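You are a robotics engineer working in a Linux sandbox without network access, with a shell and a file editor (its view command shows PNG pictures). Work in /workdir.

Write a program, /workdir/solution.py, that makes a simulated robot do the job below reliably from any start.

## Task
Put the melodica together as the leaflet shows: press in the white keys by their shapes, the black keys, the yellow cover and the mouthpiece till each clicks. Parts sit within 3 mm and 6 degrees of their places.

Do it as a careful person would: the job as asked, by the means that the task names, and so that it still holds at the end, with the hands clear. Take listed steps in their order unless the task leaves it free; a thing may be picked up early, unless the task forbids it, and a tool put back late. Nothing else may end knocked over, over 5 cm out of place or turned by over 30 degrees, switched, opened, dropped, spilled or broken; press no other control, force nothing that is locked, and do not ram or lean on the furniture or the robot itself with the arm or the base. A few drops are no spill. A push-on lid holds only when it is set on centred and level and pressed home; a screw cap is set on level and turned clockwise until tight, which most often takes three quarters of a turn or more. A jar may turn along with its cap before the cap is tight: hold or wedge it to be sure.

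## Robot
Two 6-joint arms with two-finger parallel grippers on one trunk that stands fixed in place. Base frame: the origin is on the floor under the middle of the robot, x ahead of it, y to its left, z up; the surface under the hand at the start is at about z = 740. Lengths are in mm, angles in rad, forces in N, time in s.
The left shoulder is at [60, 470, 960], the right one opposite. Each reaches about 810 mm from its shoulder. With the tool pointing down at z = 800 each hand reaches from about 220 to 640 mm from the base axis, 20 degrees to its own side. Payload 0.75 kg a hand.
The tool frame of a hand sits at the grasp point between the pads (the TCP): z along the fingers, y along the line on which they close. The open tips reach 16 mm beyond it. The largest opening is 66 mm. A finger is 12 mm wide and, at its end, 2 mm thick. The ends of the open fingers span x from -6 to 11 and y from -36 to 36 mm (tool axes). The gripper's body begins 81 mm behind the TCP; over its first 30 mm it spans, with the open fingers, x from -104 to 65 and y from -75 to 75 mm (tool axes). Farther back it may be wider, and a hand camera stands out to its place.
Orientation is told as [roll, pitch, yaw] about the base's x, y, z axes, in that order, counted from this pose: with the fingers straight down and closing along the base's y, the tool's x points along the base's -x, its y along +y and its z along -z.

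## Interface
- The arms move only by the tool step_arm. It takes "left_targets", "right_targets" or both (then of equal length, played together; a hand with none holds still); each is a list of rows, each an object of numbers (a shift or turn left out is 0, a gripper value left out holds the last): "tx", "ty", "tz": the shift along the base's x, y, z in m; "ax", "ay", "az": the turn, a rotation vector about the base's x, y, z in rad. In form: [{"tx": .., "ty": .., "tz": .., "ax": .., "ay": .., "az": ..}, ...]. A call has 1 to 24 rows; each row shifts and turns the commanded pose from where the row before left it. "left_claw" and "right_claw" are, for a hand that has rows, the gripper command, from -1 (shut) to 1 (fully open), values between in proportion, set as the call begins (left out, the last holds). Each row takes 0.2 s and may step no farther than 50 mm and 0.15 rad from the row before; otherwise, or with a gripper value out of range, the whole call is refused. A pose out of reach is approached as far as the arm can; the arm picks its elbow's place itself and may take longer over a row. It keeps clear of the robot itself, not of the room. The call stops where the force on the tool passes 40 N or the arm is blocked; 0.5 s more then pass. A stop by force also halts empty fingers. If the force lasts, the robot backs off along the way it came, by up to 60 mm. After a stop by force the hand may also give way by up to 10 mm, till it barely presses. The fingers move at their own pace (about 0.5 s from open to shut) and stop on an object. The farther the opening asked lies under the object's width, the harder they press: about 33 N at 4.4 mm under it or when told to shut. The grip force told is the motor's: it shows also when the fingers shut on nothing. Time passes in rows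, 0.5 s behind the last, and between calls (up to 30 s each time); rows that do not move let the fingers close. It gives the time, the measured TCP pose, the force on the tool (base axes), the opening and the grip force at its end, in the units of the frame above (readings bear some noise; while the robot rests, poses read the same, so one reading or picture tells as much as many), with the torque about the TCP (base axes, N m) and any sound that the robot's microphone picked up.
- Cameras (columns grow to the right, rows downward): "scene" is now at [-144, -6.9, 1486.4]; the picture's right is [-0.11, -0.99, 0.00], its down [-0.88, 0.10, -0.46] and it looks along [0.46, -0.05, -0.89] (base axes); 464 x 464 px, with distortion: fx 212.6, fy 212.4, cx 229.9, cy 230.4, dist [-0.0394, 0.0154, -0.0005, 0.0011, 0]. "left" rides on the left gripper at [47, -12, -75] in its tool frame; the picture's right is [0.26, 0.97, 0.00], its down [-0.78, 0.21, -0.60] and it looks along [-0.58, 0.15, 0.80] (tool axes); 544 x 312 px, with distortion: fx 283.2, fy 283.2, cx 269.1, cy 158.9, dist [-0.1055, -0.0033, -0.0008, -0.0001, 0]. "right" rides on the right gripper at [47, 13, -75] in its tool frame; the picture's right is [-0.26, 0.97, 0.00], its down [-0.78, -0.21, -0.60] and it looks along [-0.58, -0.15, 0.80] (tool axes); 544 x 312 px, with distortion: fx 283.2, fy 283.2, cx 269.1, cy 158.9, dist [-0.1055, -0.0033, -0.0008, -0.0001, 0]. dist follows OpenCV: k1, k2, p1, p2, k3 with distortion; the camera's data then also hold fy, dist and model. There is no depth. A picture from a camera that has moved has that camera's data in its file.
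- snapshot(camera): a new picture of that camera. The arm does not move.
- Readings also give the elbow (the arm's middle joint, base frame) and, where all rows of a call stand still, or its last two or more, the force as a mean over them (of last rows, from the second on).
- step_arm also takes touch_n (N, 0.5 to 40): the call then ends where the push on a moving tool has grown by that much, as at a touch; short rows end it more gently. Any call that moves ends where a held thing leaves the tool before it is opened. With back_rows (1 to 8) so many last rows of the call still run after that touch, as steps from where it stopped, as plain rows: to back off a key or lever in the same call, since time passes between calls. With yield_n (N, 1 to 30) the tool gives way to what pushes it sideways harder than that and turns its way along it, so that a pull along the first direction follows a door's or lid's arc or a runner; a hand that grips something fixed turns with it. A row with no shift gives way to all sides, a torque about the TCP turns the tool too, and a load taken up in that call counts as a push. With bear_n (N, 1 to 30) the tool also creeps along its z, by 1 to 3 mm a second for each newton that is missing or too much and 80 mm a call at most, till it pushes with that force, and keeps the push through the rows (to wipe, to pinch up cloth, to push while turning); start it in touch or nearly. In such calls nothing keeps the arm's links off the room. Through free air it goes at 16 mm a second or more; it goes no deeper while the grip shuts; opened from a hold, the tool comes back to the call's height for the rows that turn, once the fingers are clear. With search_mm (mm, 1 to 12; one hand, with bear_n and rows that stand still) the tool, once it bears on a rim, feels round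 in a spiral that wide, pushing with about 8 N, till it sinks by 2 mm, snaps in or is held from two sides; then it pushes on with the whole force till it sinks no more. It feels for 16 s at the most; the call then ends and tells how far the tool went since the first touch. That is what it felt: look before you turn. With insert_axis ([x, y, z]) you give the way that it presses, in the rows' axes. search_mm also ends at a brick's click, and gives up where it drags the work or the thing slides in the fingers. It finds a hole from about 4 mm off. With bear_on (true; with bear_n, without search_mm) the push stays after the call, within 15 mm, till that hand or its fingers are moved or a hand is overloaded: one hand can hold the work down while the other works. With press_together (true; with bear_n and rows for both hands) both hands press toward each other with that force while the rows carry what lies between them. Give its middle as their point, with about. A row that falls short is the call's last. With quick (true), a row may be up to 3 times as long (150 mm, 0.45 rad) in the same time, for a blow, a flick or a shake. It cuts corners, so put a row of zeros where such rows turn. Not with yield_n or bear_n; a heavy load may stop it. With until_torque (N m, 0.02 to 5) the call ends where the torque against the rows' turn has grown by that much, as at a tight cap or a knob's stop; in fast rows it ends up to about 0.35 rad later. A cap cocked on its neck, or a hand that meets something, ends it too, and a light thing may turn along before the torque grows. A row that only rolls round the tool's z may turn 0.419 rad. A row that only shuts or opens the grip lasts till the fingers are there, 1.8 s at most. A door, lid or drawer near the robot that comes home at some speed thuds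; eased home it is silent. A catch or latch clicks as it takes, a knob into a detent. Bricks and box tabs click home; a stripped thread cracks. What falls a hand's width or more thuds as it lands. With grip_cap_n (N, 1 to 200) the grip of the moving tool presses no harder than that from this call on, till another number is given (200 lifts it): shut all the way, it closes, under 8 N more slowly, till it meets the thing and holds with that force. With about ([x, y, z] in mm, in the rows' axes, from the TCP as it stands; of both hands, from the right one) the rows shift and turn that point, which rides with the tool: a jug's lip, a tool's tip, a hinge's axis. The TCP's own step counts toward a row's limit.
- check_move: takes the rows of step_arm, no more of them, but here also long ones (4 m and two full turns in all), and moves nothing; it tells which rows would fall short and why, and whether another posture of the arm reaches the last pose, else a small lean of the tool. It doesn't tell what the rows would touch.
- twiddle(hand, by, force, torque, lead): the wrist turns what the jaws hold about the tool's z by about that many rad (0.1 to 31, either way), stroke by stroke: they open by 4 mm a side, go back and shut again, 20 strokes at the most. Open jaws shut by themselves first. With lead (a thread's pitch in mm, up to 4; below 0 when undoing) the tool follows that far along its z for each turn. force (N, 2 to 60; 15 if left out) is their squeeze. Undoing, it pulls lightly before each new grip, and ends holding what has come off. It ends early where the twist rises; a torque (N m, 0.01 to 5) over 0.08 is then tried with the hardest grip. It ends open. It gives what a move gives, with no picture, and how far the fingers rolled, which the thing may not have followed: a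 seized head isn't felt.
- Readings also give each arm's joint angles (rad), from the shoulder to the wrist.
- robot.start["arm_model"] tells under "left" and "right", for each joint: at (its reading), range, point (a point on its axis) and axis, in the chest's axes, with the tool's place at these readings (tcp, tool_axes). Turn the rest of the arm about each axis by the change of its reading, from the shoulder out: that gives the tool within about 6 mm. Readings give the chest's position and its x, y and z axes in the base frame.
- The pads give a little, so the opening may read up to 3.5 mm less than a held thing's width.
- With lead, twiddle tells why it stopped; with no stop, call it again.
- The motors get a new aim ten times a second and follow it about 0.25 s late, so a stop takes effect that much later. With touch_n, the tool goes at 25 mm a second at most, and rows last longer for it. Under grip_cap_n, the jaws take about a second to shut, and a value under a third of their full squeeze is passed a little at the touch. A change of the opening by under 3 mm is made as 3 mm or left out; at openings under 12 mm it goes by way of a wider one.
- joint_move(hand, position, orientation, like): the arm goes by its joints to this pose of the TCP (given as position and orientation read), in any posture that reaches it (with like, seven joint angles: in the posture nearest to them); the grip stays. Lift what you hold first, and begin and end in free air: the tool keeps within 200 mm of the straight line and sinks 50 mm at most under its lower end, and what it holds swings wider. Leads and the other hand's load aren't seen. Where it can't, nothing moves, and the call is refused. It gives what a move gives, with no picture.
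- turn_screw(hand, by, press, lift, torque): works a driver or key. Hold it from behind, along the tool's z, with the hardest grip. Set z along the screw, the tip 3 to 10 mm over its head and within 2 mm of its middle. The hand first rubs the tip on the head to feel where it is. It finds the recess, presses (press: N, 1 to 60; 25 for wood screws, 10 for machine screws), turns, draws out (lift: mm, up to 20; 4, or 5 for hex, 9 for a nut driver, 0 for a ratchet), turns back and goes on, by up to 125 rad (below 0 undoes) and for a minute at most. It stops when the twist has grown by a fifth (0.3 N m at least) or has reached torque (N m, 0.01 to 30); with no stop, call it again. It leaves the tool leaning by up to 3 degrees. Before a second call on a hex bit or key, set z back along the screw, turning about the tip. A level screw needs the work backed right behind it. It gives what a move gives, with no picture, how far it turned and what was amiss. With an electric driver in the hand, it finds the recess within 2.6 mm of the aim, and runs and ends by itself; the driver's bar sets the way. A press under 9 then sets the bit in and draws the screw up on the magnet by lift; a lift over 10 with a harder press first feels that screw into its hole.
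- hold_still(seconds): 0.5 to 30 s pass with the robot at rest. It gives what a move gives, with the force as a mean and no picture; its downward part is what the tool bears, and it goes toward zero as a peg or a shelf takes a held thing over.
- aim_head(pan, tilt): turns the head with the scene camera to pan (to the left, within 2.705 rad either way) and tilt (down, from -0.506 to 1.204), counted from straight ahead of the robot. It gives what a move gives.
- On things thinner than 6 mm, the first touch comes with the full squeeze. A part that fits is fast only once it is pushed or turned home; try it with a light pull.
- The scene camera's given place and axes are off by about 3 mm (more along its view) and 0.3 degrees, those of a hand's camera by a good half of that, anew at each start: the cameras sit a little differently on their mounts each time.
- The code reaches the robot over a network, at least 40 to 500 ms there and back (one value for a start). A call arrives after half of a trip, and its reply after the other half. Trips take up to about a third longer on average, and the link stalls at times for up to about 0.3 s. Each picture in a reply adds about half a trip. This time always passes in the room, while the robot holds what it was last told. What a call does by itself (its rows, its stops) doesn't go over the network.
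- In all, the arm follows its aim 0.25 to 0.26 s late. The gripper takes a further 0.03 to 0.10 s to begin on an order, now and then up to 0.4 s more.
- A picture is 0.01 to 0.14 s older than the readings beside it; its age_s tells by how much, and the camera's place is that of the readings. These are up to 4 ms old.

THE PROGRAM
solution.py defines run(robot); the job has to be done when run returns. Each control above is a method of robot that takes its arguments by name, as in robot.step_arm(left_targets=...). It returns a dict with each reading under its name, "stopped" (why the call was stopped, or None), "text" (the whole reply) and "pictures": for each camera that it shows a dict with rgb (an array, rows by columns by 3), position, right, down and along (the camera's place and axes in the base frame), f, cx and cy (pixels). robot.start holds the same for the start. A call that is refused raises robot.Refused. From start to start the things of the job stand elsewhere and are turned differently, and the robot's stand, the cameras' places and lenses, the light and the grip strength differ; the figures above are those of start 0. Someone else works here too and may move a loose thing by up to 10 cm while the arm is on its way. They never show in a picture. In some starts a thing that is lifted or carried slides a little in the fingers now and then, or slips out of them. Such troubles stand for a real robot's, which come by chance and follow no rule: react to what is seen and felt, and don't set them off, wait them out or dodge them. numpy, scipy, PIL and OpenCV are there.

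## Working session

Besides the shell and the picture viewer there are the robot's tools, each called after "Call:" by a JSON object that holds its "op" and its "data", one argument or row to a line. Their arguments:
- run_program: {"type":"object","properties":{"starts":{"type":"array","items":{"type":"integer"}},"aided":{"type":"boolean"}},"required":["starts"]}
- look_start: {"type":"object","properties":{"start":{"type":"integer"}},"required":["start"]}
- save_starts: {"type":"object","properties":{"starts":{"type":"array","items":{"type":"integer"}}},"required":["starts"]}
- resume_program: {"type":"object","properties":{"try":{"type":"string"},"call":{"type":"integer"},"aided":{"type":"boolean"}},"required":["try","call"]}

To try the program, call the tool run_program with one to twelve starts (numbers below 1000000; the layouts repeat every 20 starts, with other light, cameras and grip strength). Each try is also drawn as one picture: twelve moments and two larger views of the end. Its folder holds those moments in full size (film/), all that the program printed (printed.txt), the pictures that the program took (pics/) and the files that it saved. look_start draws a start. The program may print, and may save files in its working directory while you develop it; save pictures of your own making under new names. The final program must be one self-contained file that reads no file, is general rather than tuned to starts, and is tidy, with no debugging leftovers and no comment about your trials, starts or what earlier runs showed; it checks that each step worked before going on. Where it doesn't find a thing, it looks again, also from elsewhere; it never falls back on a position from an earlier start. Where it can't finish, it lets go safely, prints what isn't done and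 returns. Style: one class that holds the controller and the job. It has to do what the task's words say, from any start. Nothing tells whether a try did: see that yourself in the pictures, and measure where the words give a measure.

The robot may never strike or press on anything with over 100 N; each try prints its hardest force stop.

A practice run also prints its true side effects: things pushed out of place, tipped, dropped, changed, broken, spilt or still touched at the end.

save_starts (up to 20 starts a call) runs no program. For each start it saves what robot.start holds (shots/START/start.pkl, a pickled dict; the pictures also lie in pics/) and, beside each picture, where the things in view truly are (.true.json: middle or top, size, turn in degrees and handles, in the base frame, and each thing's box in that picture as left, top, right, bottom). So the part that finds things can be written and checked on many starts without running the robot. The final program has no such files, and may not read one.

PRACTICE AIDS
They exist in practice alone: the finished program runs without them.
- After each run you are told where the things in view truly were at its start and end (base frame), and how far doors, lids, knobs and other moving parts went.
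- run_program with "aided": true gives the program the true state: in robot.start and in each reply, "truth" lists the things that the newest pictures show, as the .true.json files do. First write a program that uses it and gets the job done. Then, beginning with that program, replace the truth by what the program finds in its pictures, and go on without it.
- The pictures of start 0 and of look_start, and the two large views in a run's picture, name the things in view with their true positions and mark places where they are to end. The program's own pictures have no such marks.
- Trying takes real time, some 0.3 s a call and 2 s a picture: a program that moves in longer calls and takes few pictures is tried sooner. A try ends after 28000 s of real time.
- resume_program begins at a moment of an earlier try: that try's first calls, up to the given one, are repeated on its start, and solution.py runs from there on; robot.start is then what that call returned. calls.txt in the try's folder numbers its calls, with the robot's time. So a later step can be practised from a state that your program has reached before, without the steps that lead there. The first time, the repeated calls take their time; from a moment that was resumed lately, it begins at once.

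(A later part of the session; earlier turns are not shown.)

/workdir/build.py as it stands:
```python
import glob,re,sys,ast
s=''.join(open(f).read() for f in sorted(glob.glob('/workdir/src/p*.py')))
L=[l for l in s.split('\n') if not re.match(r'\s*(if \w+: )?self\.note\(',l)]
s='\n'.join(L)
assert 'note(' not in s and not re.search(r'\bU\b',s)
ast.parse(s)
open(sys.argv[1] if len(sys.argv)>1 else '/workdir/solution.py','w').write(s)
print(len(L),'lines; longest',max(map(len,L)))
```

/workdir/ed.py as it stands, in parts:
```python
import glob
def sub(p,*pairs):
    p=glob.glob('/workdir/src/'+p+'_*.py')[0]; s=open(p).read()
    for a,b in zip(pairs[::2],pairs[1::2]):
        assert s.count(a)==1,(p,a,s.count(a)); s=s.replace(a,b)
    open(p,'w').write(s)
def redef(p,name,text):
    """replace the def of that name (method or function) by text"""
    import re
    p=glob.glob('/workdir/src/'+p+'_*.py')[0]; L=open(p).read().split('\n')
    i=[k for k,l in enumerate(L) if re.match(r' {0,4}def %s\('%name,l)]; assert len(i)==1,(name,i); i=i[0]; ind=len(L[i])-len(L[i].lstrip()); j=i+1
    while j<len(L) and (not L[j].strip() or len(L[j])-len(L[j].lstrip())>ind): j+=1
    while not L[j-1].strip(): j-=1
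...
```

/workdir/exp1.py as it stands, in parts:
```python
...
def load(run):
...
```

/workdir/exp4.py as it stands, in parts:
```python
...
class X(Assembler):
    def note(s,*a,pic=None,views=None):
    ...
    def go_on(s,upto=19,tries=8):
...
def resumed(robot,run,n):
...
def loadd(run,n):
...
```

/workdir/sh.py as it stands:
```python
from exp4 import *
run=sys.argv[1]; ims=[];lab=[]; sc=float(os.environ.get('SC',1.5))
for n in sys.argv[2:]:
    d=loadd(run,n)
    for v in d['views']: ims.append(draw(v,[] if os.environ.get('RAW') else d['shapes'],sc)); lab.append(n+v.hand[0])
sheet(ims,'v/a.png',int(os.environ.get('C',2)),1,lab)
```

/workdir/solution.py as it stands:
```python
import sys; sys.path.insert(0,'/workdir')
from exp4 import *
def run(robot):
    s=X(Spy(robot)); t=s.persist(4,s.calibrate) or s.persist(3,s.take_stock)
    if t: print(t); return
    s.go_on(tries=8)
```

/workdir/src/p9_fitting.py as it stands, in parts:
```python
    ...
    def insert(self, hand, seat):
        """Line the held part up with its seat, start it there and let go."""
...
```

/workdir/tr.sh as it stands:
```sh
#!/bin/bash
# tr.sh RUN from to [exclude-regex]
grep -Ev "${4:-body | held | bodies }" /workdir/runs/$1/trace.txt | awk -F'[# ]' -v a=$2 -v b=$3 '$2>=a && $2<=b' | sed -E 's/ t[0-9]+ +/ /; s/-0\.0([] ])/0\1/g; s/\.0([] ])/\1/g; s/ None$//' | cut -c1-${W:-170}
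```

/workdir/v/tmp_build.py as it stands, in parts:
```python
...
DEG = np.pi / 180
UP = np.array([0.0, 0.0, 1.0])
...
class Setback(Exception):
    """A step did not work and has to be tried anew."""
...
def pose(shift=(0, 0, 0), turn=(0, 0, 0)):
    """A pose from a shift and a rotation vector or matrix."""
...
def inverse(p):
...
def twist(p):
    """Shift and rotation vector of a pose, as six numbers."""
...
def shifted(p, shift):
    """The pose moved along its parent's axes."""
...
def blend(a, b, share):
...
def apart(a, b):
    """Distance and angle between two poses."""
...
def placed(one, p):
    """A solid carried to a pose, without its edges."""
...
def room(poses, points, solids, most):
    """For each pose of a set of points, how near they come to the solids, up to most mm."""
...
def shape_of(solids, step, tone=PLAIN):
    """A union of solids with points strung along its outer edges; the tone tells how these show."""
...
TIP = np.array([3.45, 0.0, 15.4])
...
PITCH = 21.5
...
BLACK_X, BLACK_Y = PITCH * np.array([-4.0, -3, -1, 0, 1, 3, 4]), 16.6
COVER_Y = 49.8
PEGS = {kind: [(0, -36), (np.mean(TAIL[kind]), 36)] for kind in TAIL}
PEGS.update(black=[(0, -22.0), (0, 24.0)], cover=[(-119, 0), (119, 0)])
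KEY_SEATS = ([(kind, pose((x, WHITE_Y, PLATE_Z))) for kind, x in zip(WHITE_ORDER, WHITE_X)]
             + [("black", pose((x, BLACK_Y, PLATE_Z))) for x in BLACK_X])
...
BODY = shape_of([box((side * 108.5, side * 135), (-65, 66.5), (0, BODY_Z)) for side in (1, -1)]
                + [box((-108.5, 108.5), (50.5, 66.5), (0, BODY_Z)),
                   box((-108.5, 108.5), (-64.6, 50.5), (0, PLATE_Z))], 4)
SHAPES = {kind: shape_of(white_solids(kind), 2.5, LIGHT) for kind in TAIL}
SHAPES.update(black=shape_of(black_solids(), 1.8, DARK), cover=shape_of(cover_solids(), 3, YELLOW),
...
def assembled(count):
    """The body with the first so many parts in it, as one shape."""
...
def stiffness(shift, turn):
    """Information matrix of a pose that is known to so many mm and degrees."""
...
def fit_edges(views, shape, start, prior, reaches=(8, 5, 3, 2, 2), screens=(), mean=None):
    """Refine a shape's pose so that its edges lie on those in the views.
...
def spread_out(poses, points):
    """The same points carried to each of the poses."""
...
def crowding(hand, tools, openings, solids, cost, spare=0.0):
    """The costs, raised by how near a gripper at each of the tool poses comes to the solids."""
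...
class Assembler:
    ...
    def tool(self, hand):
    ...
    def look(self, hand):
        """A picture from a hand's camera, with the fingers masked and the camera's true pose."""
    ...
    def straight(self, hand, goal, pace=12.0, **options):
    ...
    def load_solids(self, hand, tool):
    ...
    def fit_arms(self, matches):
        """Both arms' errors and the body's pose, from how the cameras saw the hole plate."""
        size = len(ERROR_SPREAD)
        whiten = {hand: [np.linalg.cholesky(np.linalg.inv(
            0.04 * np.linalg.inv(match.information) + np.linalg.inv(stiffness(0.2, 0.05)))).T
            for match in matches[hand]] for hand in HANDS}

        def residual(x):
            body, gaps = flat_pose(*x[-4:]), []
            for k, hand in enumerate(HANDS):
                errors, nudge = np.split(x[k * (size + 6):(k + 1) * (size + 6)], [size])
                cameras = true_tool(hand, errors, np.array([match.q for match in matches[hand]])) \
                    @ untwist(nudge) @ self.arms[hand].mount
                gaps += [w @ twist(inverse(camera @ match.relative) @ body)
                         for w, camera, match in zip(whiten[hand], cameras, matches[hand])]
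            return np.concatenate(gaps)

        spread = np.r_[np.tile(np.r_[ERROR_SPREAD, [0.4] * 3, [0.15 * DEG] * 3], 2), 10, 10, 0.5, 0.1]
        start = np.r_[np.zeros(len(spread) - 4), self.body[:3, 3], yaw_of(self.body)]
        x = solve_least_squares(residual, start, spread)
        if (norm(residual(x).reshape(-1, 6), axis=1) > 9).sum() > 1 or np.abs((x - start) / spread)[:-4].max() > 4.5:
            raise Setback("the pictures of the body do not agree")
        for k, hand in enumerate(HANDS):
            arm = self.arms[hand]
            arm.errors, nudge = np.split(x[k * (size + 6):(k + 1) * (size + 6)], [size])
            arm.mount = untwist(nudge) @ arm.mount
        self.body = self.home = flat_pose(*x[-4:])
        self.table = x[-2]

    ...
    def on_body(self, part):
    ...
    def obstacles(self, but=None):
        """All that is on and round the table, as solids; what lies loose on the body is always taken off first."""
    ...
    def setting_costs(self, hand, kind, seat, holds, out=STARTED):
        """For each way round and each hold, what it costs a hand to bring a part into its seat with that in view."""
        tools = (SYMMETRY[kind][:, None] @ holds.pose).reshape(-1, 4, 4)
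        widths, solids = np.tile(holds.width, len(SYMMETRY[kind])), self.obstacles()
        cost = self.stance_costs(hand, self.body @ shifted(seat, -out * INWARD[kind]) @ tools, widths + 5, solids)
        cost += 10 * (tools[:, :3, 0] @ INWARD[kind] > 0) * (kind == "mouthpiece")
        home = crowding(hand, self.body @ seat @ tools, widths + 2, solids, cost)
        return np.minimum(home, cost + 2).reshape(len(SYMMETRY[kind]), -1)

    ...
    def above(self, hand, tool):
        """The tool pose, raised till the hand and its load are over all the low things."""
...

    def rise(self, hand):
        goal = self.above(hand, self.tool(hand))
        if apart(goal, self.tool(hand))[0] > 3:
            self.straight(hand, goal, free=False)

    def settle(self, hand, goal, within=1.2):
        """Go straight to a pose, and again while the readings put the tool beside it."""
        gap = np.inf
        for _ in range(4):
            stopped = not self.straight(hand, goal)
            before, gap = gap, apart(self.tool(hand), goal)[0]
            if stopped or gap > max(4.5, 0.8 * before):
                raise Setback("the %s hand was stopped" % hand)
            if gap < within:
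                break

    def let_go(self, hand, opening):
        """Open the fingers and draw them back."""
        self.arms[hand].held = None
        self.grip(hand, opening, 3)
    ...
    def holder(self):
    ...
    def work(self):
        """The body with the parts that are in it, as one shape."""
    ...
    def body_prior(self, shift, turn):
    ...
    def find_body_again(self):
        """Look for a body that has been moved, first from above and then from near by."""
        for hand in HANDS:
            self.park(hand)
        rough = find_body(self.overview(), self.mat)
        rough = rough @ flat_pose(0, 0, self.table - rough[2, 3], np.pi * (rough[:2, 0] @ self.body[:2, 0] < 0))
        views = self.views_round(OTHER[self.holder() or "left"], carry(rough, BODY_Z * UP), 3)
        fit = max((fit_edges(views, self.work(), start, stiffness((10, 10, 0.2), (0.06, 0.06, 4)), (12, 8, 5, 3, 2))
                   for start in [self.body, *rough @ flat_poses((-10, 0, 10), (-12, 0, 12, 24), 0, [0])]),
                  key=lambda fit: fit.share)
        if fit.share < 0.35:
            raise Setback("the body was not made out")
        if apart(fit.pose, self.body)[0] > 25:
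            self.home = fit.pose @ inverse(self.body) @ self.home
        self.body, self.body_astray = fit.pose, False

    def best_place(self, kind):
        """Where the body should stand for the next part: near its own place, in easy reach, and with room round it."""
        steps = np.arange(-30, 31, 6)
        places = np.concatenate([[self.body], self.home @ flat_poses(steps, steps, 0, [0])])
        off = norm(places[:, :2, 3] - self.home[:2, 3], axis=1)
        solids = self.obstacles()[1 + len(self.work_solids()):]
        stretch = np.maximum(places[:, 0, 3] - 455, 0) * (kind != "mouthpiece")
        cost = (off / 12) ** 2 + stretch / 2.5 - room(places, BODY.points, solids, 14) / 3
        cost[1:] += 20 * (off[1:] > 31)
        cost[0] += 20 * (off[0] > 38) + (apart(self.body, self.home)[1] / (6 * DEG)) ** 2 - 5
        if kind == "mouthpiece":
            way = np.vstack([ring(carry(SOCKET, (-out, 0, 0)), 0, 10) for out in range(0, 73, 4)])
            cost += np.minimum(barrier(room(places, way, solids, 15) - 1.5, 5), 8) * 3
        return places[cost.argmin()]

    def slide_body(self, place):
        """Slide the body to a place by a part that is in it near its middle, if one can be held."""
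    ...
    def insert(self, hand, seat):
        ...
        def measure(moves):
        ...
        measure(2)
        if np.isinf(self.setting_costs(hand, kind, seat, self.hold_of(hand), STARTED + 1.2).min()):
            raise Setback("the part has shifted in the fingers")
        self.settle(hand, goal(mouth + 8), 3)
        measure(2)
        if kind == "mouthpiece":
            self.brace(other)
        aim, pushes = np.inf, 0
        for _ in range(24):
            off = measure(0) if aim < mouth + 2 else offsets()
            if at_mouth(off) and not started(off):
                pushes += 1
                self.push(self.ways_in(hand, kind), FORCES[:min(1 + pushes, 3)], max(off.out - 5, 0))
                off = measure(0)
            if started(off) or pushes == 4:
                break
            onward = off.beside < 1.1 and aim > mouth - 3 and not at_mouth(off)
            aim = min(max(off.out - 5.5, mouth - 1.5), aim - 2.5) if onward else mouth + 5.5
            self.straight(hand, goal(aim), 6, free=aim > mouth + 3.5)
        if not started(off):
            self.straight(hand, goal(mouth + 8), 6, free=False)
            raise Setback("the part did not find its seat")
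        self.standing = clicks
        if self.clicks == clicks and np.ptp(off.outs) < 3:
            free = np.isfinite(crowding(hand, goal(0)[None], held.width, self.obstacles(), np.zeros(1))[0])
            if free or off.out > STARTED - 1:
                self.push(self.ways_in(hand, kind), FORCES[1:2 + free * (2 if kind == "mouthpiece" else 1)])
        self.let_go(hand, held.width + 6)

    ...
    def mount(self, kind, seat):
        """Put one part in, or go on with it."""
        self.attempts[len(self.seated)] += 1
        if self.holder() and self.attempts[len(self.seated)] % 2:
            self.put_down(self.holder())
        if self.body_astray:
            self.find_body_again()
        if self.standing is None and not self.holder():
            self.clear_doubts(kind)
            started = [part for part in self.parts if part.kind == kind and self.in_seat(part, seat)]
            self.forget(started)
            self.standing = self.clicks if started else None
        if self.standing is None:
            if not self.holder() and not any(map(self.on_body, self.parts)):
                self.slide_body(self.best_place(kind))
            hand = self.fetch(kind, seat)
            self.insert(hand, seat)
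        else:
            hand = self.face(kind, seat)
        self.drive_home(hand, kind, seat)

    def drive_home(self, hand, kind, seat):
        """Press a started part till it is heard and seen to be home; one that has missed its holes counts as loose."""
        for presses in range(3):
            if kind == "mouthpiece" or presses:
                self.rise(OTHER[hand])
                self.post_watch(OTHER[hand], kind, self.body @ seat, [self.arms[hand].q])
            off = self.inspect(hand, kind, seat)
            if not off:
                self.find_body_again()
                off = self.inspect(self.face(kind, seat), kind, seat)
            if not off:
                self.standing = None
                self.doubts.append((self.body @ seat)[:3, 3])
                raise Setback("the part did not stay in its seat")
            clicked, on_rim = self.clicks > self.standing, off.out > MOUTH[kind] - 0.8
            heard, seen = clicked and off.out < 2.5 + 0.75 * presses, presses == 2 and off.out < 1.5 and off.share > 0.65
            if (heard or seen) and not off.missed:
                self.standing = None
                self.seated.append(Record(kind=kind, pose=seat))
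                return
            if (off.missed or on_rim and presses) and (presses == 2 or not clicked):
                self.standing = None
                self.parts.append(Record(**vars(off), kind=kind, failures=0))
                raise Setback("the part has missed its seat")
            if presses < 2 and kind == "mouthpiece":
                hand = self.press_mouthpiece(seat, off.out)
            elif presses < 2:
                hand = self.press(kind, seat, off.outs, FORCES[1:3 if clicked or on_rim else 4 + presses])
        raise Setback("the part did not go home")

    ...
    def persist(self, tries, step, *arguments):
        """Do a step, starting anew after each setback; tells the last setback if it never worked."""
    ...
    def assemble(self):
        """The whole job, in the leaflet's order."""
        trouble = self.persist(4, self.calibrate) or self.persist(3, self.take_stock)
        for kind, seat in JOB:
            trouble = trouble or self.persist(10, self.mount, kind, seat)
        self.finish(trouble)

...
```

```bash
cd /workdir && W=200 ./tr.sh 042_start206 1205 1275 "line|rack|bodies|held" | cut -c1-200 | head -60; SC=1.2 python sh.py 042_start206 1129 1204
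```

```text
#1205 MARK 18 cpu 159.25
#1222 about [518.1 -527.6 755.1] (mouthpiece [516.1 -533.6 755.7] 0.92)
#1222 PICK mouthpiece right [516.1 -533.6 755.7] [0.1 0 1] 1.05 ([-25 0 -3] [0 0 -1])
#1225 take right 0.91 92 17.76 [-0.1 0 -0.1 0.2 0.1 -0.2]
#1228 take right 0.92 182 34.40 [0.1 0.2 -0.5 0.7 0.3 -0.2]
#1234 grip [-0.8 -1.4 -0.9 0.4 -0.1 0] 17.50 16
#1236 CHAIN right 0.71 ([-24.2 0 -2.6] [0 0 -1])
#1241 body 0.61 [2 1.4 -0.9 0 0 0.3]
#1241 off [26 26] 43.01 [-26 1 42.9 0.1 0.5 -0.2]
#1244 body 0.61 [-3 -2.7 -0.4 0.1 0.1 0.2]
#1244 off [19 19] 6.62 [-19 3.8 4.3 -0.5 -4.6 0.1]
#1244 SETBACK the body's far end is out of reach
#1245 MARK 18 cpu 168.71
#1245 CHAIN right 0.65 ([-24.4 0 -2.8] [-0.1 0 -1])
#1249 body 0.60 [26.9 2.3 -0.7 0 0 -0.9]
#1249 off [48.5 48.5] 42.43 [-48.5 -5.1 42.1 0.5 -0.2 1.3]
#1251 SETBACK the right hand was stopped
#1252 MARK 18 cpu 171.12
#1268 about [360.9 -540.3 755.1] (mouthpiece [366.2 -539 760] 0.91)
#1273 SETBACK the right hand was stopped
#1274 MARK 18 cpu 175.60
```

View /workdir/v/a.png

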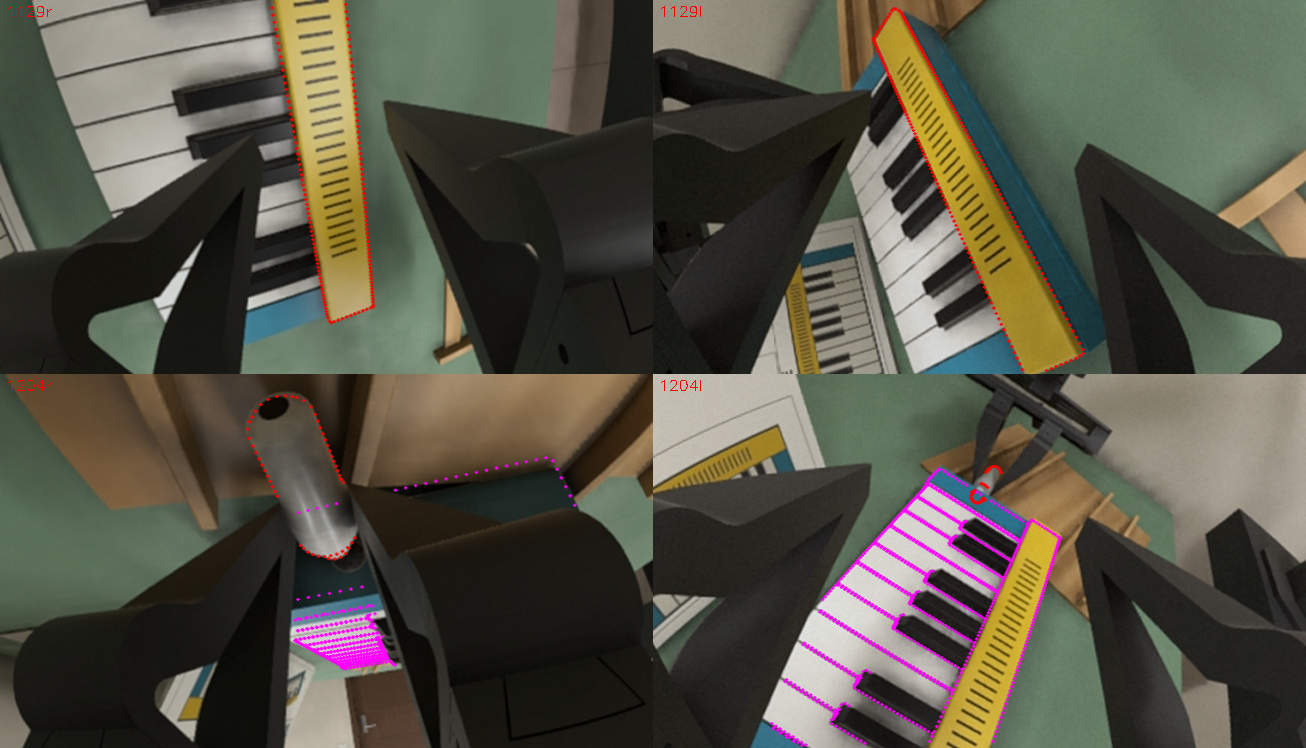

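```bash
cd /workdir && W=170 ./tr.sh 042_start206 830 935 "rack|bodies" | cut -c1-170 | head -70;  grep -A32 "^#86[0-2] " runs/042_start206/texts.txt | grep -E "^#|_(pos|ft|width)|heard|top|short" | cut -c1-250
```

```text
#830 body 0.86 [-0.2 0.3 -0.2 0 0 -0.1]
#830 held right 0.89 96 19.51 [-0.4 0 0.2 0.2 1.5 0.2]
#830 off [39.3 38.2] 1.30 [-0.2 -1.2 38.8 -1.4 -0.5 -0.3]
#833 body 0.82 [0 0 0.2 0 0 0]
#833 held right 0.89 114 21.50 [-0.1 0 -0.1 0 1.2 0.2]
#833 off [17 15.9] 0.53 [0.5 0.3 16.5 -1.3 -0.2 0]
#833 line 16.96 0.53 11.46
#834 line 11.45 0.59 7.50
#837 body 0.82 [0.3 -0.4 -0.2 0 0 -0.1]
#837 held right 0.93 70 13.92 [-0.2 0 -0.8 0.2 -0.2 0.1]
#837 off [9.6 9.6] 0.60 [0.5 -0.2 9.6 -0.1 -0.4 0.1]
#838 push 7 0 [-0.8 2 -3.8]
#839 push 12 0 [0.1 1 -5.7]
#841 body 0.81 [-0.1 0.2 0.1 0 0 -0.1]
#841 held right 0.86 67 12.52 [0.1 0 -0.3 0.2 0 0]
#841 off [3.7 3.7] 0.62 [0.4 0.4 3.7 0 -0.2 0.1]
#845 body 0.80 [0.1 0.1 0.2 0 0.1 0]
#845 inspect 0.72 98 7.18 3.00 [1.6 -2.3 6.9 0.7 -4.7 0]
#845 SETBACK the part has missed its seat
#845 MARK 14 cpu 78.19
#845 PICK black right [433.7 -11.5 780.5] [0.1 0 1] 3.78 ([0 8.4 13.1] [0 -0.5 -0.9])
#848 take right 0.65 66 3.37 [6.3 -0.8 -3.6 0 0.3 -1.6]
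#851 take right 0.66 146 7.27 [6.2 -0.4 -3.6 1.2 0.9 -2.5]
#854 grip [-0.4 -0.5 -0.4 0.1 -0.1 0.1] 9.40 9.00
#856 held right 0.77 54 0.91 [-8.7 0.3 9.6 -0.4 -3.6 -0.2]
#856 CHAIN right 1.21 ([-0.2 20.4 18.4] [0 -0.4 -0.9])
#860 body 0.14 [-0.5 -0.1 -0.2 0 -0.1 -0.3]
#860 SETBACK the body is not where it was
#861 MARK 14 cpu 80.99
#862 UPSET stopped in row 7 (right hand): the held thing left the tool; the commanded pose is now the measured one
#862 SETBACK the part slipped out of the fingers
#862 MARK 14 cpu 82.91
#873 again 0.79 [-186.9 -32.3 1.3 0 0.4 0.7] [1.3 7.8 1.2 0 0.3 -0.3]
#884 about [479.6 -268.1 755.1]
#906 search
#906 found (black [20.5 16.8 38.3] 0.88 0.36)
#911 body 0.72 [1 -0.7 -0.7 -0.1 -0.5 0]
#911 inspect 0.84 78 5.90 0.46 [-0.1 0.2 5.5 -1 -0.1 -0.8]
#916 push 12 1 [-1.8 1.1 -3.5]
#921 body 0.69 [0.3 0.5 -0.8 0.1 0.1 -0.1]
#921 inspect 0.70 92 1.73 0.40 [-0.1 0.3 1.6 0.4 0 -0.1]
#921 MARK 15 cpu 94.06
#921 PICK black left [637.7 285.1 743.2] [1 0 0] 12.51 ([0.8 8.4 10.3] [-1 -0.3 0]) ([0 -24 15.8] [0 0 -1])
#924 take left 0.92 131 41.82 [-0.1 0.2 0.1 -0.2 -1.1 0.3]
#927 take left 0.89 262 80.55 [0 0.4 0 -0.1 -1.5 0.3]
#933 grip [-1.5 -0.1 0.1 -0.1 -0.4 0.1] 20.80 20.60
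#935 held left 0.88 84 39.22 [-0.5 0 -1.7 0.1 0.6 0]
#935 CHAIN left 8.49 ([-0.6 7 10.3] [-1 -0.3 0]) ([0 -24 15.8] [0 0 -1])
#860 snapshot {'camera': 'left'}
#861 step_arm {'right_targets': 2}
left_position: [477.6, 67.8, 861.2]
left_ft_force: [-12.0, 8.8, 2.4]
left_width: 66.0
right_position: [402.0, -12.9, 832.7]
right_ft_force: [8.4, 13.3, -11.3]
right_width: 8.1
#862 step_arm {'right_targets': 14, 'quick': True}
left_position: [477.7, 67.8, 861.2]
left_ft_force: [1.3, -1.3, -0.6]
left_width: 66.0
right_position: [479.3, -267.2, 880.2]
right_ft_force: [1.6, 2.8, 0.6]
right_width: 0.0
stopped in row 7 (right hand): the held thing left the tool; the commanded pose is now the measured one
#863 step_arm {'left_targets': 14, 'quick': True}
left_position: [330.7, 399.4, 938.8]
left_ft_force: [7.6, -1.7, -0.7]
left_width: 66.0
```

```bash
cd /workdir && W=170 ./tr.sh 042_start204 971 1103 "rack|line|held|take| body " | grep -B2 -A2 -E "push|CHAIN|inspect" | grep -v "^--" | cut -c1-130 | head -80; W=170 ./tr.sh 042_start210 1051 1110 "rack|line|held|take| body " | grep -B1 -A2 -E "push|CHAIN|inspect" | grep -vE "^--|bodies" | cut -c1-130 | head -40
```

```text
#971 bodies ((0.82 405) (0.72 429)) [0.3 0.1 0 0 0 0]
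#971 inspect 0.82 96 1.01 0.76 [0.7 0.1 0.9 0.3 0.2 0.1]
#971 MARK 17 cpu 125.75
#971 PICK cover right [244.6 -30.2 760.3] [0 0 1] 6.00 ([0 0 4.7] [0 0 -1])
#980 grip [-0.3 -0.7 0 0 0.1 0.1] 31.70 32
#982 CHAIN right 2.47 ([-0.5 0 5.2] [0 0 -1])
#986 bodies ((0.89 359) (0.79 812)) [-0.3 -0.2 0.3 0 0 -0.1]
#986 off [29.5 26] 4.26 [3.1 -2.8 27.7 0.8 0.8 -0.1]
#1010 bodies ((0.73 324) (0.85 556)) [-0.3 0.3 0.1 0 0 -0.1]
#1010 off [8.8 9.4] 0.68 [0 0.3 9.1 0 -0.1 0.2]
#1011 push 7 0 [0 0.1 -0.7]
#1012 push 12 0 [-0.2 0.4 -0.9]
#1014 bodies ((0.82 317) (0.85 561)) [0 -1.5 0.2 0 0 -0.1]
#1014 off [7.6 8.2] 1.18 [0 -1 7.9 -0.2 -0.2 -0.1]
#1032 SETBACK the part did not find its seat
#1033 MARK 17 cpu 132.96
#1033 CHAIN right 2.52 ([-5.7 -0.1 5.7] [0 0 -1])
#1037 bodies ((0.85 340) (0.80 1080)) [-0.3 -0.3 0.1 -0.1 0.1 -0.1]
#1037 off [30 29.5] 0.90 [-0.6 0.2 29.7 0 0.1 0.2]
#1044 bodies ((0.83 302) (0.77 844)) [-0.4 -0.5 0.4 0 0 -0.1]
#1044 off [9.4 10.5] 0.48 [-0.5 0 9.9 0.3 -0.3 0.1]
#1045 push 7 0 [-1.5 0.7 -4.3]
#1046 push 12 0 [-1.1 0.9 -4.4]
#1048 bodies ((0.84 282) (0.78 814)) [-0.3 -0.4 0.3 0 0.1 -0.1]
#1048 off [2.8 9.5] 1.83 [-0.4 0.6 6.1 0.5 -1.6 0.6]
#1062 bodies ((0.81 309) (0.79 833)) [-0.1 -0.2 0.4 0 0.1 -0.1]
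#1062 off [7.1 9.2] 1.20 [-0.6 0.3 8.2 0 -0.5 0.4]
#1063 push 7 0 [-1 0.7 -2.4]
#1064 push 12 0 [-1 1 -2.6]
#1065 push 17 0 [0 0 -1.8]
#1067 bodies ((0.82 291) (0.79 821)) [-0.3 -0.3 0.3 0 0.1 -0.1]
#1067 off [3.6 10.4] 1.13 [-0.3 -0.2 7 0.1 -1.6 0.4]
#1072 bodies ((0.85 302) (0.79 847)) [-0.4 -0.3 0.4 0 0 -0.1]
#1072 off [10.5 9.4] 1.15 [1.1 -0.1 9.9 0.1 0.2 0.1]
#1073 push 7 0 [0.1 -0.2 0]
#1074 push 12 0 [-0.3 0.2 0]
#1075 push 17 0 [-1.5 1.4 -3]
#1077 bodies ((0.86 311) (0.77 832)) [-0.1 -0.3 0.3 0 0.1 -0.1]
#1077 off [11.3 2.2] 2.27 [0.2 1 6.8 0.4 2.2 -0.6]
#1084 bodies ((0.84 300) (0.77 855)) [-0.3 -0.4 0.3 0 0.1 -0.1]
#1084 off [10.5 10.5] 0.80 [0.1 -0.6 10.5 0.1 0 -0.1]
#1085 push 7 0 [-2.2 1 -3.7]
#1086 push 12 0 [-1.3 0.3 -4.4]
#1087 push 17 0 [-1.3 0.3 -4.7]
#1089 bodies ((0.81 320) (0.78 825)) [-0.2 -0.1 0.2 0 0.1 -0.1]
#1089 off [5.9 6] 1.30 [0 -1.3 5.9 0.3 0 0]
#1093 bodies ((0.57 730) (0.62 1103)) [-0.3 -0.3 0.5 0 0.1 -0.1]
#1093 inspect 0.83 288 2.49 0.70 [0.1 -0.5 2.2 -0.1 0.2 -0.1]
#1098 push 12 1 [-1 0.5 -1]
#1103 bodies ((0.62 756) (0.57 649)) [-0.1 0.2 0.5 0 0.1 -0.1]
#1103 inspect 0.86 255 0.87 0.71 [-0.1 -0.7 0.6 0.1 0.1 0]
#1103 MARK 18 cpu 143.70
#1051 inspect 0.77 99 0.10 0.66 [-0.6 0.1 -0.1 0.5 -0.3 0.1]
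#1051 MARK 17 cpu 110.37
#1051 PICK cover right [283.1 10 759.6] [0 0 1] 9.88 ([14.3 0 3.3] [0.5 0 -0.9])
#1061 grip [0.3 -0.5 0.9 0.1 0.1 0.1] 31.80 32
#1063 CHAIN right 3.85 ([15.4 0 3.1] [0.5 0 -0.9])
#1079 off [10.6 10.5] 0.92 [0.2 0.8 10.6 -0.2 0 -0.1]
#1080 push 7 0 [1.2 -0.6 -2.2]
#1081 push 12 0 [0.9 -0.2 -2.8]
#1083 off [8.1 8.8] 0.87 [-0.3 0.8 8.4 -0.3 -0.2 0]
#1092 off [8.6 8.6] 2.05 [-0.6 1.4 8.6 0.2 0 -0.3]
#1093 push 7 0 [0 0.3 -1]
#1094 push 12 0 [0.7 0.2 -2.1]
#1095 push 17 0 [0.7 0.3 -2.2]
#1097 off [4.9 9.1] 0.46 [0.1 0.2 7 -0.1 -1 0.1]
#1101 inspect 0.86 287 2.56 0.85 [-0.1 0.3 2.3 -0.2 0.1 0.3]
#1107 push 12 0 [0.7 0 0.9]
#1108 push 17 0 [0.8 -0.4 0.1]
#1109 push 23 1 [0.3 -0.2 0.5]
```

```bash
cd /workdir && W=330 ./tr.sh 042_start210 0 190 "rack|line|held|take| body " | head -10; W=170 ./tr.sh 042_start203 150 230 "rack|line|bodies" | cut -c1-150 | head -40; SC=1.0 python sh.py 042_start203 $(ls runs/042_start203/d | sed 's/.pkl//' | sort -n | awk '$1>=158 && $1<=170' | tail -2)
```

```text
#61 holes (0 10) ((34 34 32 28 33 34 28 29 32 20) (31 31 30 33 22 31 33 33 33 31 19))
#61 arms [12.3 2.7 1.7 7.6 2.5 10.3 2.4 3.1 2 1.7 0.7 0.6 0.6 1.3 0.6 1.8 0.7 0.6 0.6 1.5 1.6] 2.42
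#119 holes (0 9) ((34 31 26 32 30 30 33 29 14) (33 33 34 28 34 33 32 34 28 32 23))
#119 arms [12.9 11.1 2.6 2 2.8 6.3 6.1 2.8 2.9 0.5 1 0.8 1.1 0.9 0.9 0.9 0.7 1.7 0.5 1.4] 2.68
#177 holes (0 9) ((33 33 25 31 27 32 31 29 17) (29 31 30 30 32 29 33 31 33 26 20))
#177 arms [9.6 3.9 3.8 7.3 4.5 1.7 3.3 2.6 3.1 1 1 0.5 1.2 1.2 1.1 1.7 1.5 0.9 0.6 1.2] 2.38
#153 body 0.90 [0.3 -0.4 -0.1 0 0 0]
#153 held left 0.88 200 27.48 [0.8 0 -1.5 0 -6.1 -0.1]
#153 off [41.9 34.6] 1.30 [-0.1 1.5 38.2 -5.8 0.3 0]
#156 body 0.90 [0.2 0.1 0.1 0 0 0]
#156 held left 0.90 207 15.94 [0.4 0 -0.6 0 0 0]
#156 off [17.7 18] 2.05 [-1.8 0.8 17.9 0.2 0.4 0]
#161 body 0.90 [0 0 0.2 0 0 -0.1]
#161 held left 0.90 196 14.55 [-0.1 0 0.1 0 -0.1 0]
#161 off [9.8 9.8] 0.33 [-0.1 0.3 9.8 0 0 0.1]
#162 push 7 0 [0.3 -0.7 -1.2]
#163 push 12 0 [0.6 -0.5 -1.3]
#165 body 0.89 [0.4 0.1 0 0 0 0]
#165 held left 0.91 189 13.45 [0 0 -0.1 0 0 0]
#165 off [8.8 8.9] 0.31 [-0.2 0.2 8.8 0.1 0.1 0.1]
#166 push 12 0 [0.3 -0.5 0]
#170 body 0.81 [0.2 0.2 0.1 0 0 0]
#170 inspect 0.40 202 1.23 0.08 [0 0.1 0.9 -0.6 0.1 -0.1]
#181 again 0.82 [-0.1 0.9 -0.1 0 0 -0.1] [4.8 9.9 -0.3 0 0 -0.7]
#185 body 0.79 [0 -0.4 0.2 0 0 0.1]
#185 inspect 0.34 276 1.70 0.63 [-0.1 0.1 1.3 -0.7 0 0.8]
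#185 SETBACK the part did not stay in its seat
#185 MARK 0 cpu 31.20
#198 about [459.1 71.3 754.8] (black [454.2 185.7 744.2] 0.94) (cover [307.2 13.2 759.8] 0.72)
#219 search
#219 found (L [-77.3 -9.7 34.9] 0.88 0.53) (L [102.4 -8.1 19.8] 0.55 0.04)
#219 PICK L left [455.7 51.7 774.5] [-0.7 0 0.7] 12.78 ([-2.7 4.8 10] [0 0.5 -0.9])
#223 take left 0.78 111 7.56 [-1 0.7 1.2 0.1 -0.3 -0.1]
#226 take left 0.78 219 12.17 [-1.2 0.7 1.3 0.4 -0.6 -0.2]
#230 grip [0.4 0.3 0.6 -0.1 0 0.1] 14.90 14.85
```

View /workdir/v/a.png

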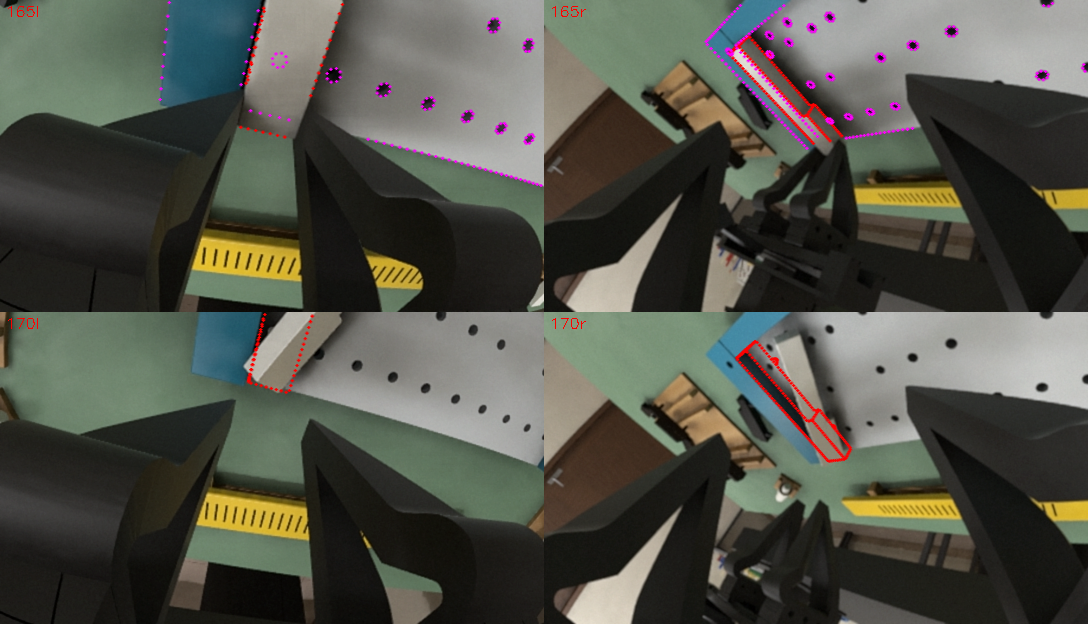

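```bash
cd /workdir && grep -n -A16 "^def room" src/p1_geometry.py && grep -n -B1 -A32 "^def grasps_of" src/p4g_grasps.py | cut -c1-160 && grep -n -A30 "^def fit_edges" src/p3_vision.py | cut -c1-160
```

```text
255:def room(poses, points, solids, most):
256-    """For each pose of a set of points, how near they come to the solids, up to most mm."""
257-    poses = np.asarray(poses, np.float32).reshape(-1, 4, 4)
258-    result = np.full(len(poses), float(most))
259-    points = np.c_[points, np.ones(len(points))].astype(np.float32)
260-    for chunk in np.array_split(np.arange(len(poses)), len(poses) * len(points) // 100000 + 1):
261-        if not len(chunk):
262-            continue
263-        cloud = np.array([(poses[chunk, axis] @ points.T).ravel() for axis in range(3)])
264-        gaps = np.full(cloud.shape[1], most, np.float32)
265-        first, last = cloud.min(1), cloud.max(1)
266-        for one in solids:
267-            low, high = one.corners.min(0) - most, one.corners.max(0) + most
268-            if (low < last).all() and (high > first).all():
269-                near = np.flatnonzero((cloud[2] > float(low[2])) & (cloud[2] < float(high[2])))
270-                for axis in (0, 1):
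271-                    near = near[(cloud[axis, near] > low[axis]) & (cloud[axis, near] < high[axis])]
61-@functools.lru_cache(None)
62:def grasps_of(kind):
63-    """The ways to hold a part: tool poses in its frame, with the width held and a cost for a poor hold."""
64-    groups = []
65-    for axis, limits in BLOCKS[kind]:
66-        tools, touch = block_grasps(axis, limits, LENGTHWISE[kind])
67-        width = np.ptp(limits[axis])
68-        sound = (touch > 0.29) & ((tools[:, 2, 2] < -0.7) | (kind != "mouthpiece"))
69-        tools, touch = tools[sound], touch[sound]
70-        path = corners_of((-1.3, 3.5, 8.2), np.array([1, -1]) * (width / 2 + 3), np.arange(-50, 15, 3))
71-        points = np.vstack([path, hand_points("left", round(width + 5), True)[0], *hand_points("left", round(width + 12), True)])
72-        lever = norm(spread_out(tools, [TIP])[:, 0] - CENTRES[kind], axis=1)
73-        free = room(tools, points, SHAPES[kind].solids, 2) > 1.7
74-        for peg in PEGS.get(kind, ()):
75-            free &= room(inverse(tools), ring((*peg, -PEG_LENGTH), 2, 2), finger_solids(round(width)), 3) > 2
76-        holds = some(Record(pose=tools, width=np.full(len(tools), width),
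77-                            cost=14 * np.maximum(0.8 - touch, 0) ** 2 + (lever / (20 if kind == "cover" else 60)) ** 2), free)
78-        groups += [Record(**vars(holds) | {"pose": turn @ holds.pose})
79-                   for turn in SYMMETRY[kind][:None if kind == "mouthpiece" else 1]]
80-    return together(groups)
81-
82-
83-def pinches(kind, tips):
84-    """Holds of any skew, from poses of the fingertips in a part's frame: each is centred on what lies between them.
85-
86-    Between two parallel faces, a skewed hold only turns the part; elsewhere it may squeeze it out.
87-    """
88-    points = skin(SHAPES[kind].solids, 1.7)
89-    x, y, depth = np.moveaxis(spread_out(inverse(tips), points).astype(np.float32) * np.float32([1, 1, -1]), -1, 0)
90-    extents, contacts = np.zeros((3, 2, len(tips))), np.zeros((2, len(tips), 3))
91-    for (i, spare), (j, side) in itertools.product(enumerate((-2, 0, 2.5)), enumerate((1, -1))):
92-        height = np.where((depth > -spare) & (np.abs(x) < 4.7 + 0.25 * depth + spare), side * y - 0.1 * depth, -99)
93-        extents[i, j] = height.max(1)
94-        if not spare:
179:def fit_edges(views, shape, start, prior, reaches=(8, 5, 3, 2, 2), screens=(), mean=None):
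180-    """Refine a shape's pose so that its edges lie on those in the views.
181-
182-    The prior, an information matrix in the shape's axes, pulls toward mean
183-    (the start if left out). The result's share tells how much of the visible
184-    outline was found where the pose has it. Each of several views may be off
185-    by a pixel or so against the others.
186-    """
187-    p, mean = start, start if mean is None else mean
188-    information, count, share = prior, 0, 0.0
189-    for reach in reaches:
190-        found = [edge_equations(view, shape, p, reach, screens) for view in views]
191-        rows, offset, weight = (np.concatenate([getattr(one, name) for one in found])
192-                                for name in ("rows", "offset", "weight"))
193-        count = len(offset)
194-        if count < 8:
195-            return Record(pose=p, share=0.0, count=count, information=prior)
196-        rows = np.hstack([rows, block_diag(*[one.edges.normal for one in found])])
197-        known = block_diag(prior, np.eye(2 * len(views)) * (6 if len(views) > 1 else 1e6))
198-        drift = np.r_[twist(inverse(mean) @ p), np.zeros(2 * len(views))]
199-        step = np.zeros(len(drift))
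200-        for scale in np.maximum(reach * np.array([0.6, 0.4, 0.25, 0.2]), 0.4):
201-            trust = weight / (1 + ((offset - rows @ step) / scale) ** 2) ** 2 / max(scale, 0.6) ** 2
202-            information = known + rows.T @ (rows * trust[:, None])
203-            step = np.linalg.solve(information, rows.T @ (trust * offset) - known @ drift)
204-        p = p @ untwist(step[:6])
205-        share = np.mean((weight > 0) * np.exp(-0.5 * ((offset - rows @ step) / 0.9) ** 2))
206-    return Record(pose=p, share=share, count=count, information=information[:6, :6])
207-
208-
209-def end_evidence(views, kind, p, screens):
```

```bash
cd /workdir && cat > e_.py <<'E'
from ed import *
sub('p2','''COVER_Y = 49.8
''','''COVER_Y = 49.8
# The gaps between black keys that are just as wide as a fingertip, which would wedge in them.
NARROWS = BLACK_X[:-1][np.diff(BLACK_X) < 1.5 * PITCH] + PITCH / 2
''')
sub('p7','''        home = crowding(hand, self.body @ seat @ tools''','''        cost += 3 * (np.abs(spread_out(tools, [TIP])[..., 0] - NARROWS).min(1) < 7) * (kind == "cover")
        home = crowding(hand, self.body @ seat @ tools''')
sub('p5','''axis=1) > 9).sum() > 1''','''axis=1) > 20).sum() > 1''')
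redef('p8','rise','''    def rise(self, hand):
        """Lift a hand clear; a part that brings the body along is fast in it, and is set back and let go."""
        start, held = self.tool(hand), self.arms[hand].held
        goal = self.above(hand, start)
        if apart(goal, start)[0] < 3:
            return
        if held and self.on_body(Record(kind=held.kind, pose=start @ held.pose)):
            self.straight(hand, shifted(start, 22 * UP), 6, free=False)
            fit = fit_edges([self.look(hand)], self.work(), self.body, reaches=(14, 9, 5, 3),
                            screens=self.load_solids(hand, self.tool(hand)), **self.body_prior(4, 2))
            self.note("lifted", fit.share, fit.count)
            if fit.count > 60 and fit.share < 0.42:
                self.body_astray = True
                self.doubts.append(start[:3, 3])
                self.straight(hand, start, 4, free=False)
                self.let_go(hand, held.width + 6)
                raise Setback("the part is fast in the body")
        self.straight(hand, self.above(hand, self.tool(hand)), free=False)
''')
sub('p9','''        if fit.share < 0.35:
            raise Setback("the body was not made out")
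        if apart(fit.pose, self.body)[0] > 25:
            self.home = fit.pose @ inverse(self.body) @ self.home
        self.body, self.body_astray = fit.pose, False
''','''        if fit.share < 0.6:
            propped = max((fit_edges(views, self.work(), start @ tilt, stiffness(10, 3), (16, 12, 8, 5, 3, 2))
                           for start in (fit.pose, rough) for tilt in PROPPED), key=lambda fit: fit.share)
            self.note("propped", propped.share, twist(inverse(fit.pose) @ propped.pose) * U)
            fit = propped if propped.share > fit.share + 0.15 else fit
        if fit.share < 0.35:
            raise Setback("the body was not made out")
        self.body, self.body_astray = fit.pose, fit.pose[2, 2] < np.cos(0.9 * DEG)
''','''"""Look for a body that has been moved, first from above and then from near by."""''',
'''"""Look for a body that has been moved, from above and then from near by; propped up, it stays astray."""''',
'''        cost = (off / 12) ** 2 + stretch''','''        cost = np.minimum(off / 12, 7) ** 2 + stretch''',
'''        cost[0] += 20 * (off[0] > 38) + (apart(self.body, self.home)[1] / (6 * DEG)) ** 2 - 5
''','''        cost[0] += 20 * (off[0] > 38) + (apart(self.body, self.home)[1] / (6 * DEG)) ** 2 - 5 + 100 * self.body_astray
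''','''        return places[cost.argmin()]

    def slide_body''','''        for place in places[np.argsort(cost)]:
            gaps = room([blend(self.body, place, share) for share in np.linspace(0, 1, 15)], BODY.points, solids, 1)
            if gaps.min() > gaps[0] - 4:
                break
        return place

    def slide_body''',
'''        for _ in range(24):
            off = measure(0)''','''        for _ in range(36):
            off = measure(0)''',
'''            free = np.isfinite(crowding(hand, goal(0)[None], held.width, self.obstacles(), np.zeros(1))[0])
''','''            free = kind != "cover" and crowding(hand, goal(0)[None], held.width, self.obstacles(), np.zeros(1))[0] < np.inf
''',
'''        if self.body_astray:
            self.find_body_again()
        if self.standing is None and not self.holder():''','''        if self.body_astray:
            self.find_body_again()
        if self.body_astray and not self.holder():
            self.slide_body(self.best_place(kind))
        if self.standing is None and not self.holder():''',
'''            if not off:
                self.find_body_again()''','''            if not off or off.missed:
                self.find_body_again()''',
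'''self.persist(4, self.calibrate)''','''self.persist(5, self.calibrate)''')
sub('p2','''SHAPES = {kind: shape_of(white''','''# How the body may lie when one of its edges rests on something.
PROPPED = [pose(8 * UP, side * np.array(turn)) for turn in ((0.12, 0, 0), (0, 0.06, 0)) for side in (1, -1)]
SHAPES = {kind: shape_of(white''')
E
PYTHONPATH=. python e_.py && python build.py v/tmp_build.py && cat > t1.py <<'E'
from exp4 import *
# share of the resting body in the holder's own view right after a lift off the body
for run,n,mark in (('042_start206',856,845),('042_start203',232,185),('042_start206',830,798),('042_start200',1088,1070),('042_start204',1037,1033)):
    d=loadd(run,n); v=d['views'][0]; h=v.hand; held=d['held'][h]; body=d['body']
    f=fit_edges([v],assembled(d['k']),body,reaches=(14,9,5,3),screens=[placed(o,d['tools'][h]@held.pose) for o in SHAPES[held.kind].solids],prior=stiffness((4,4,.2),(.06,.06,2)))
    print(run,n,round(f.share,2),f.count)
E
python t1.py; ls runs/042_start206/st runs/042_start200/st | tr '\n' ' '
```

```text
2677 lines; longest 134
042_start206 856 0.14 829
042_start203 232 0.94 60
042_start206 830 0.91 566
042_start200 1088 0.95 188
042_start204 1037 0.85 340
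runs/042_start200/st: 1070.pkl 1149.pkl 1177.pkl 1188.pkl 1201.pkl 1212.pkl 1226.pkl 123.pkl 1254.pkl 1270.pkl 190.pkl 225.pkl 257.pkl 292.pkl 334.pkl 361.pkl 391.pkl 443.pkl 486.pkl 572.pkl 620.pkl 664.pkl 716.pkl 776.pkl 839.pkl 901.pkl 984.pkl  runs/042_start206/st: 1042.pkl 1125.pkl 1151.pkl 1182.pkl 1205.pkl 123.pkl 1245.pkl 1252.pkl 1274.pkl 1283.pkl 1290.pkl 1297.pkl 164.pkl 198.pkl 236.pkl 276.pkl 304.pkl 352.pkl 385.pkl 425.pkl 480.pkl 537.pkl 605.pkl 616.pkl 675.pkl 741.pkl 798.pkl 845.pkl 861.pkl 862.pkl 921.pkl 981.pkl 
```

```bash
cd /workdir; cat > res.py <<'E'
import sys; sys.path.insert(0,'/workdir')
from exp4 import *
RUN,N,UPTO='042_start200',1149,19
def run(robot):
    s=resumed(robot,RUN,N)
    s.home=pickle.load(open(sorted(glob.glob(f'/workdir/runs/{RUN}/st/*.pkl'),key=lambda p:(len(p),p))[0],'rb'))['home']
    s.go_on(UPTO,tries=10)
E
cp res.py solution.py
```

```text
(no output)
```

Call:
{"op": "resume_program", "data": {
  "try": "042_start200",
  "call": 1149
}}

```text
start 200: the program ran to its end; ended at 1764 s after 102 calls; force stops 1, the hardest at 40 N; side effects: none; picture: runs/043_start200/film.png
truly, at the start (base frame, mm): melodica body middle [430.0, -65.0, 758.0], turned -94.0 degrees; white melodica key middle [348.0, -378.0, 758.0], turned -90.0 degrees; white melodica key middle [348.0, -243.0, 758.0], turned -90.0 degrees; white melodica key middle [488.0, -333.0, 758.0], turned -90.0 degrees; white melodica key middle [373.0, -497.0, 750.0], turned 67.0 degrees; white melodica key middle [348.0, -288.0, 758.0], turned -90.0 degrees; white melodica key middle [488.0, -378.0, 758.0], turned -90.0 degrees; white melodica key middle [488.0, -243.0, 758.0], turned -90.0 degrees; white melodica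 key middle [348.0, -333.0, 758.0], turned -90.0 degrees; white melodica key middle [505.0, -489.0, 753.0], turned 12.0 degrees; white melodica key middle [488.0, -288.0, 758.0], turned -90.0 degrees; black melodica key middle [612.0, 443.0, 748.0], turned 76.0 degrees; black melodica key middle [567.0, 380.0, 762.0], turned -58.0 degrees; black melodica key middle [288.0, 209.0, 745.0], turned 2.0 degrees; black melodica key middle [531.0, 143.0, 745.0], turned 113.0 degrees; black melodica key middle [703.0, 405.0, 749.0], turned 40.0 degrees
truly, at the end (base frame, mm): melodica body middle [442.0, -59.0, 758.0], turned -93.0 degrees; white melodica key middle [431.0, -112.0, 766.0], turned -93.0 degrees; white melodica key middle [437.0, 17.0, 765.0], turned -93.0 degrees; white melodica key middle [432.0, -91.0, 765.0], turned -93.0 degrees; white melodica key middle [438.0, 38.0, 766.0], turned -93.0 degrees; white melodica key middle [433.0, -69.0, 765.0], turned -93.0 degrees; white melodica key middle [434.0, -48.0, 766.0], turned -93.0 degrees; white melodica key middle [436.0, -5.0, 766.0], turned -93.0 degrees; white melodica key middle [435.0, -26.0, 765.0], turned -93.0 degrees; white melodica key middle [430.0, -134.0, 766.0], turned -93.0 degrees; white melodica key middle [429.0, -155.0, 766.0], turned -93.0 degrees; black melodica key middle [456.0, -81.0, 770.0], turned -93.0 degrees; black melodica key middle [461.0, 26.0, 770.0], turned -93.0 degrees; black melodica key middle [457.0, -38.0, 770.0], turned -93.0 degrees; black melodica key middle [457.0, -59.0, 771.0], turned -93.0 degrees; black melodica key middle [453.0, -145.0, 770.0], turned -93.0 degrees
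All parts are in place.
```

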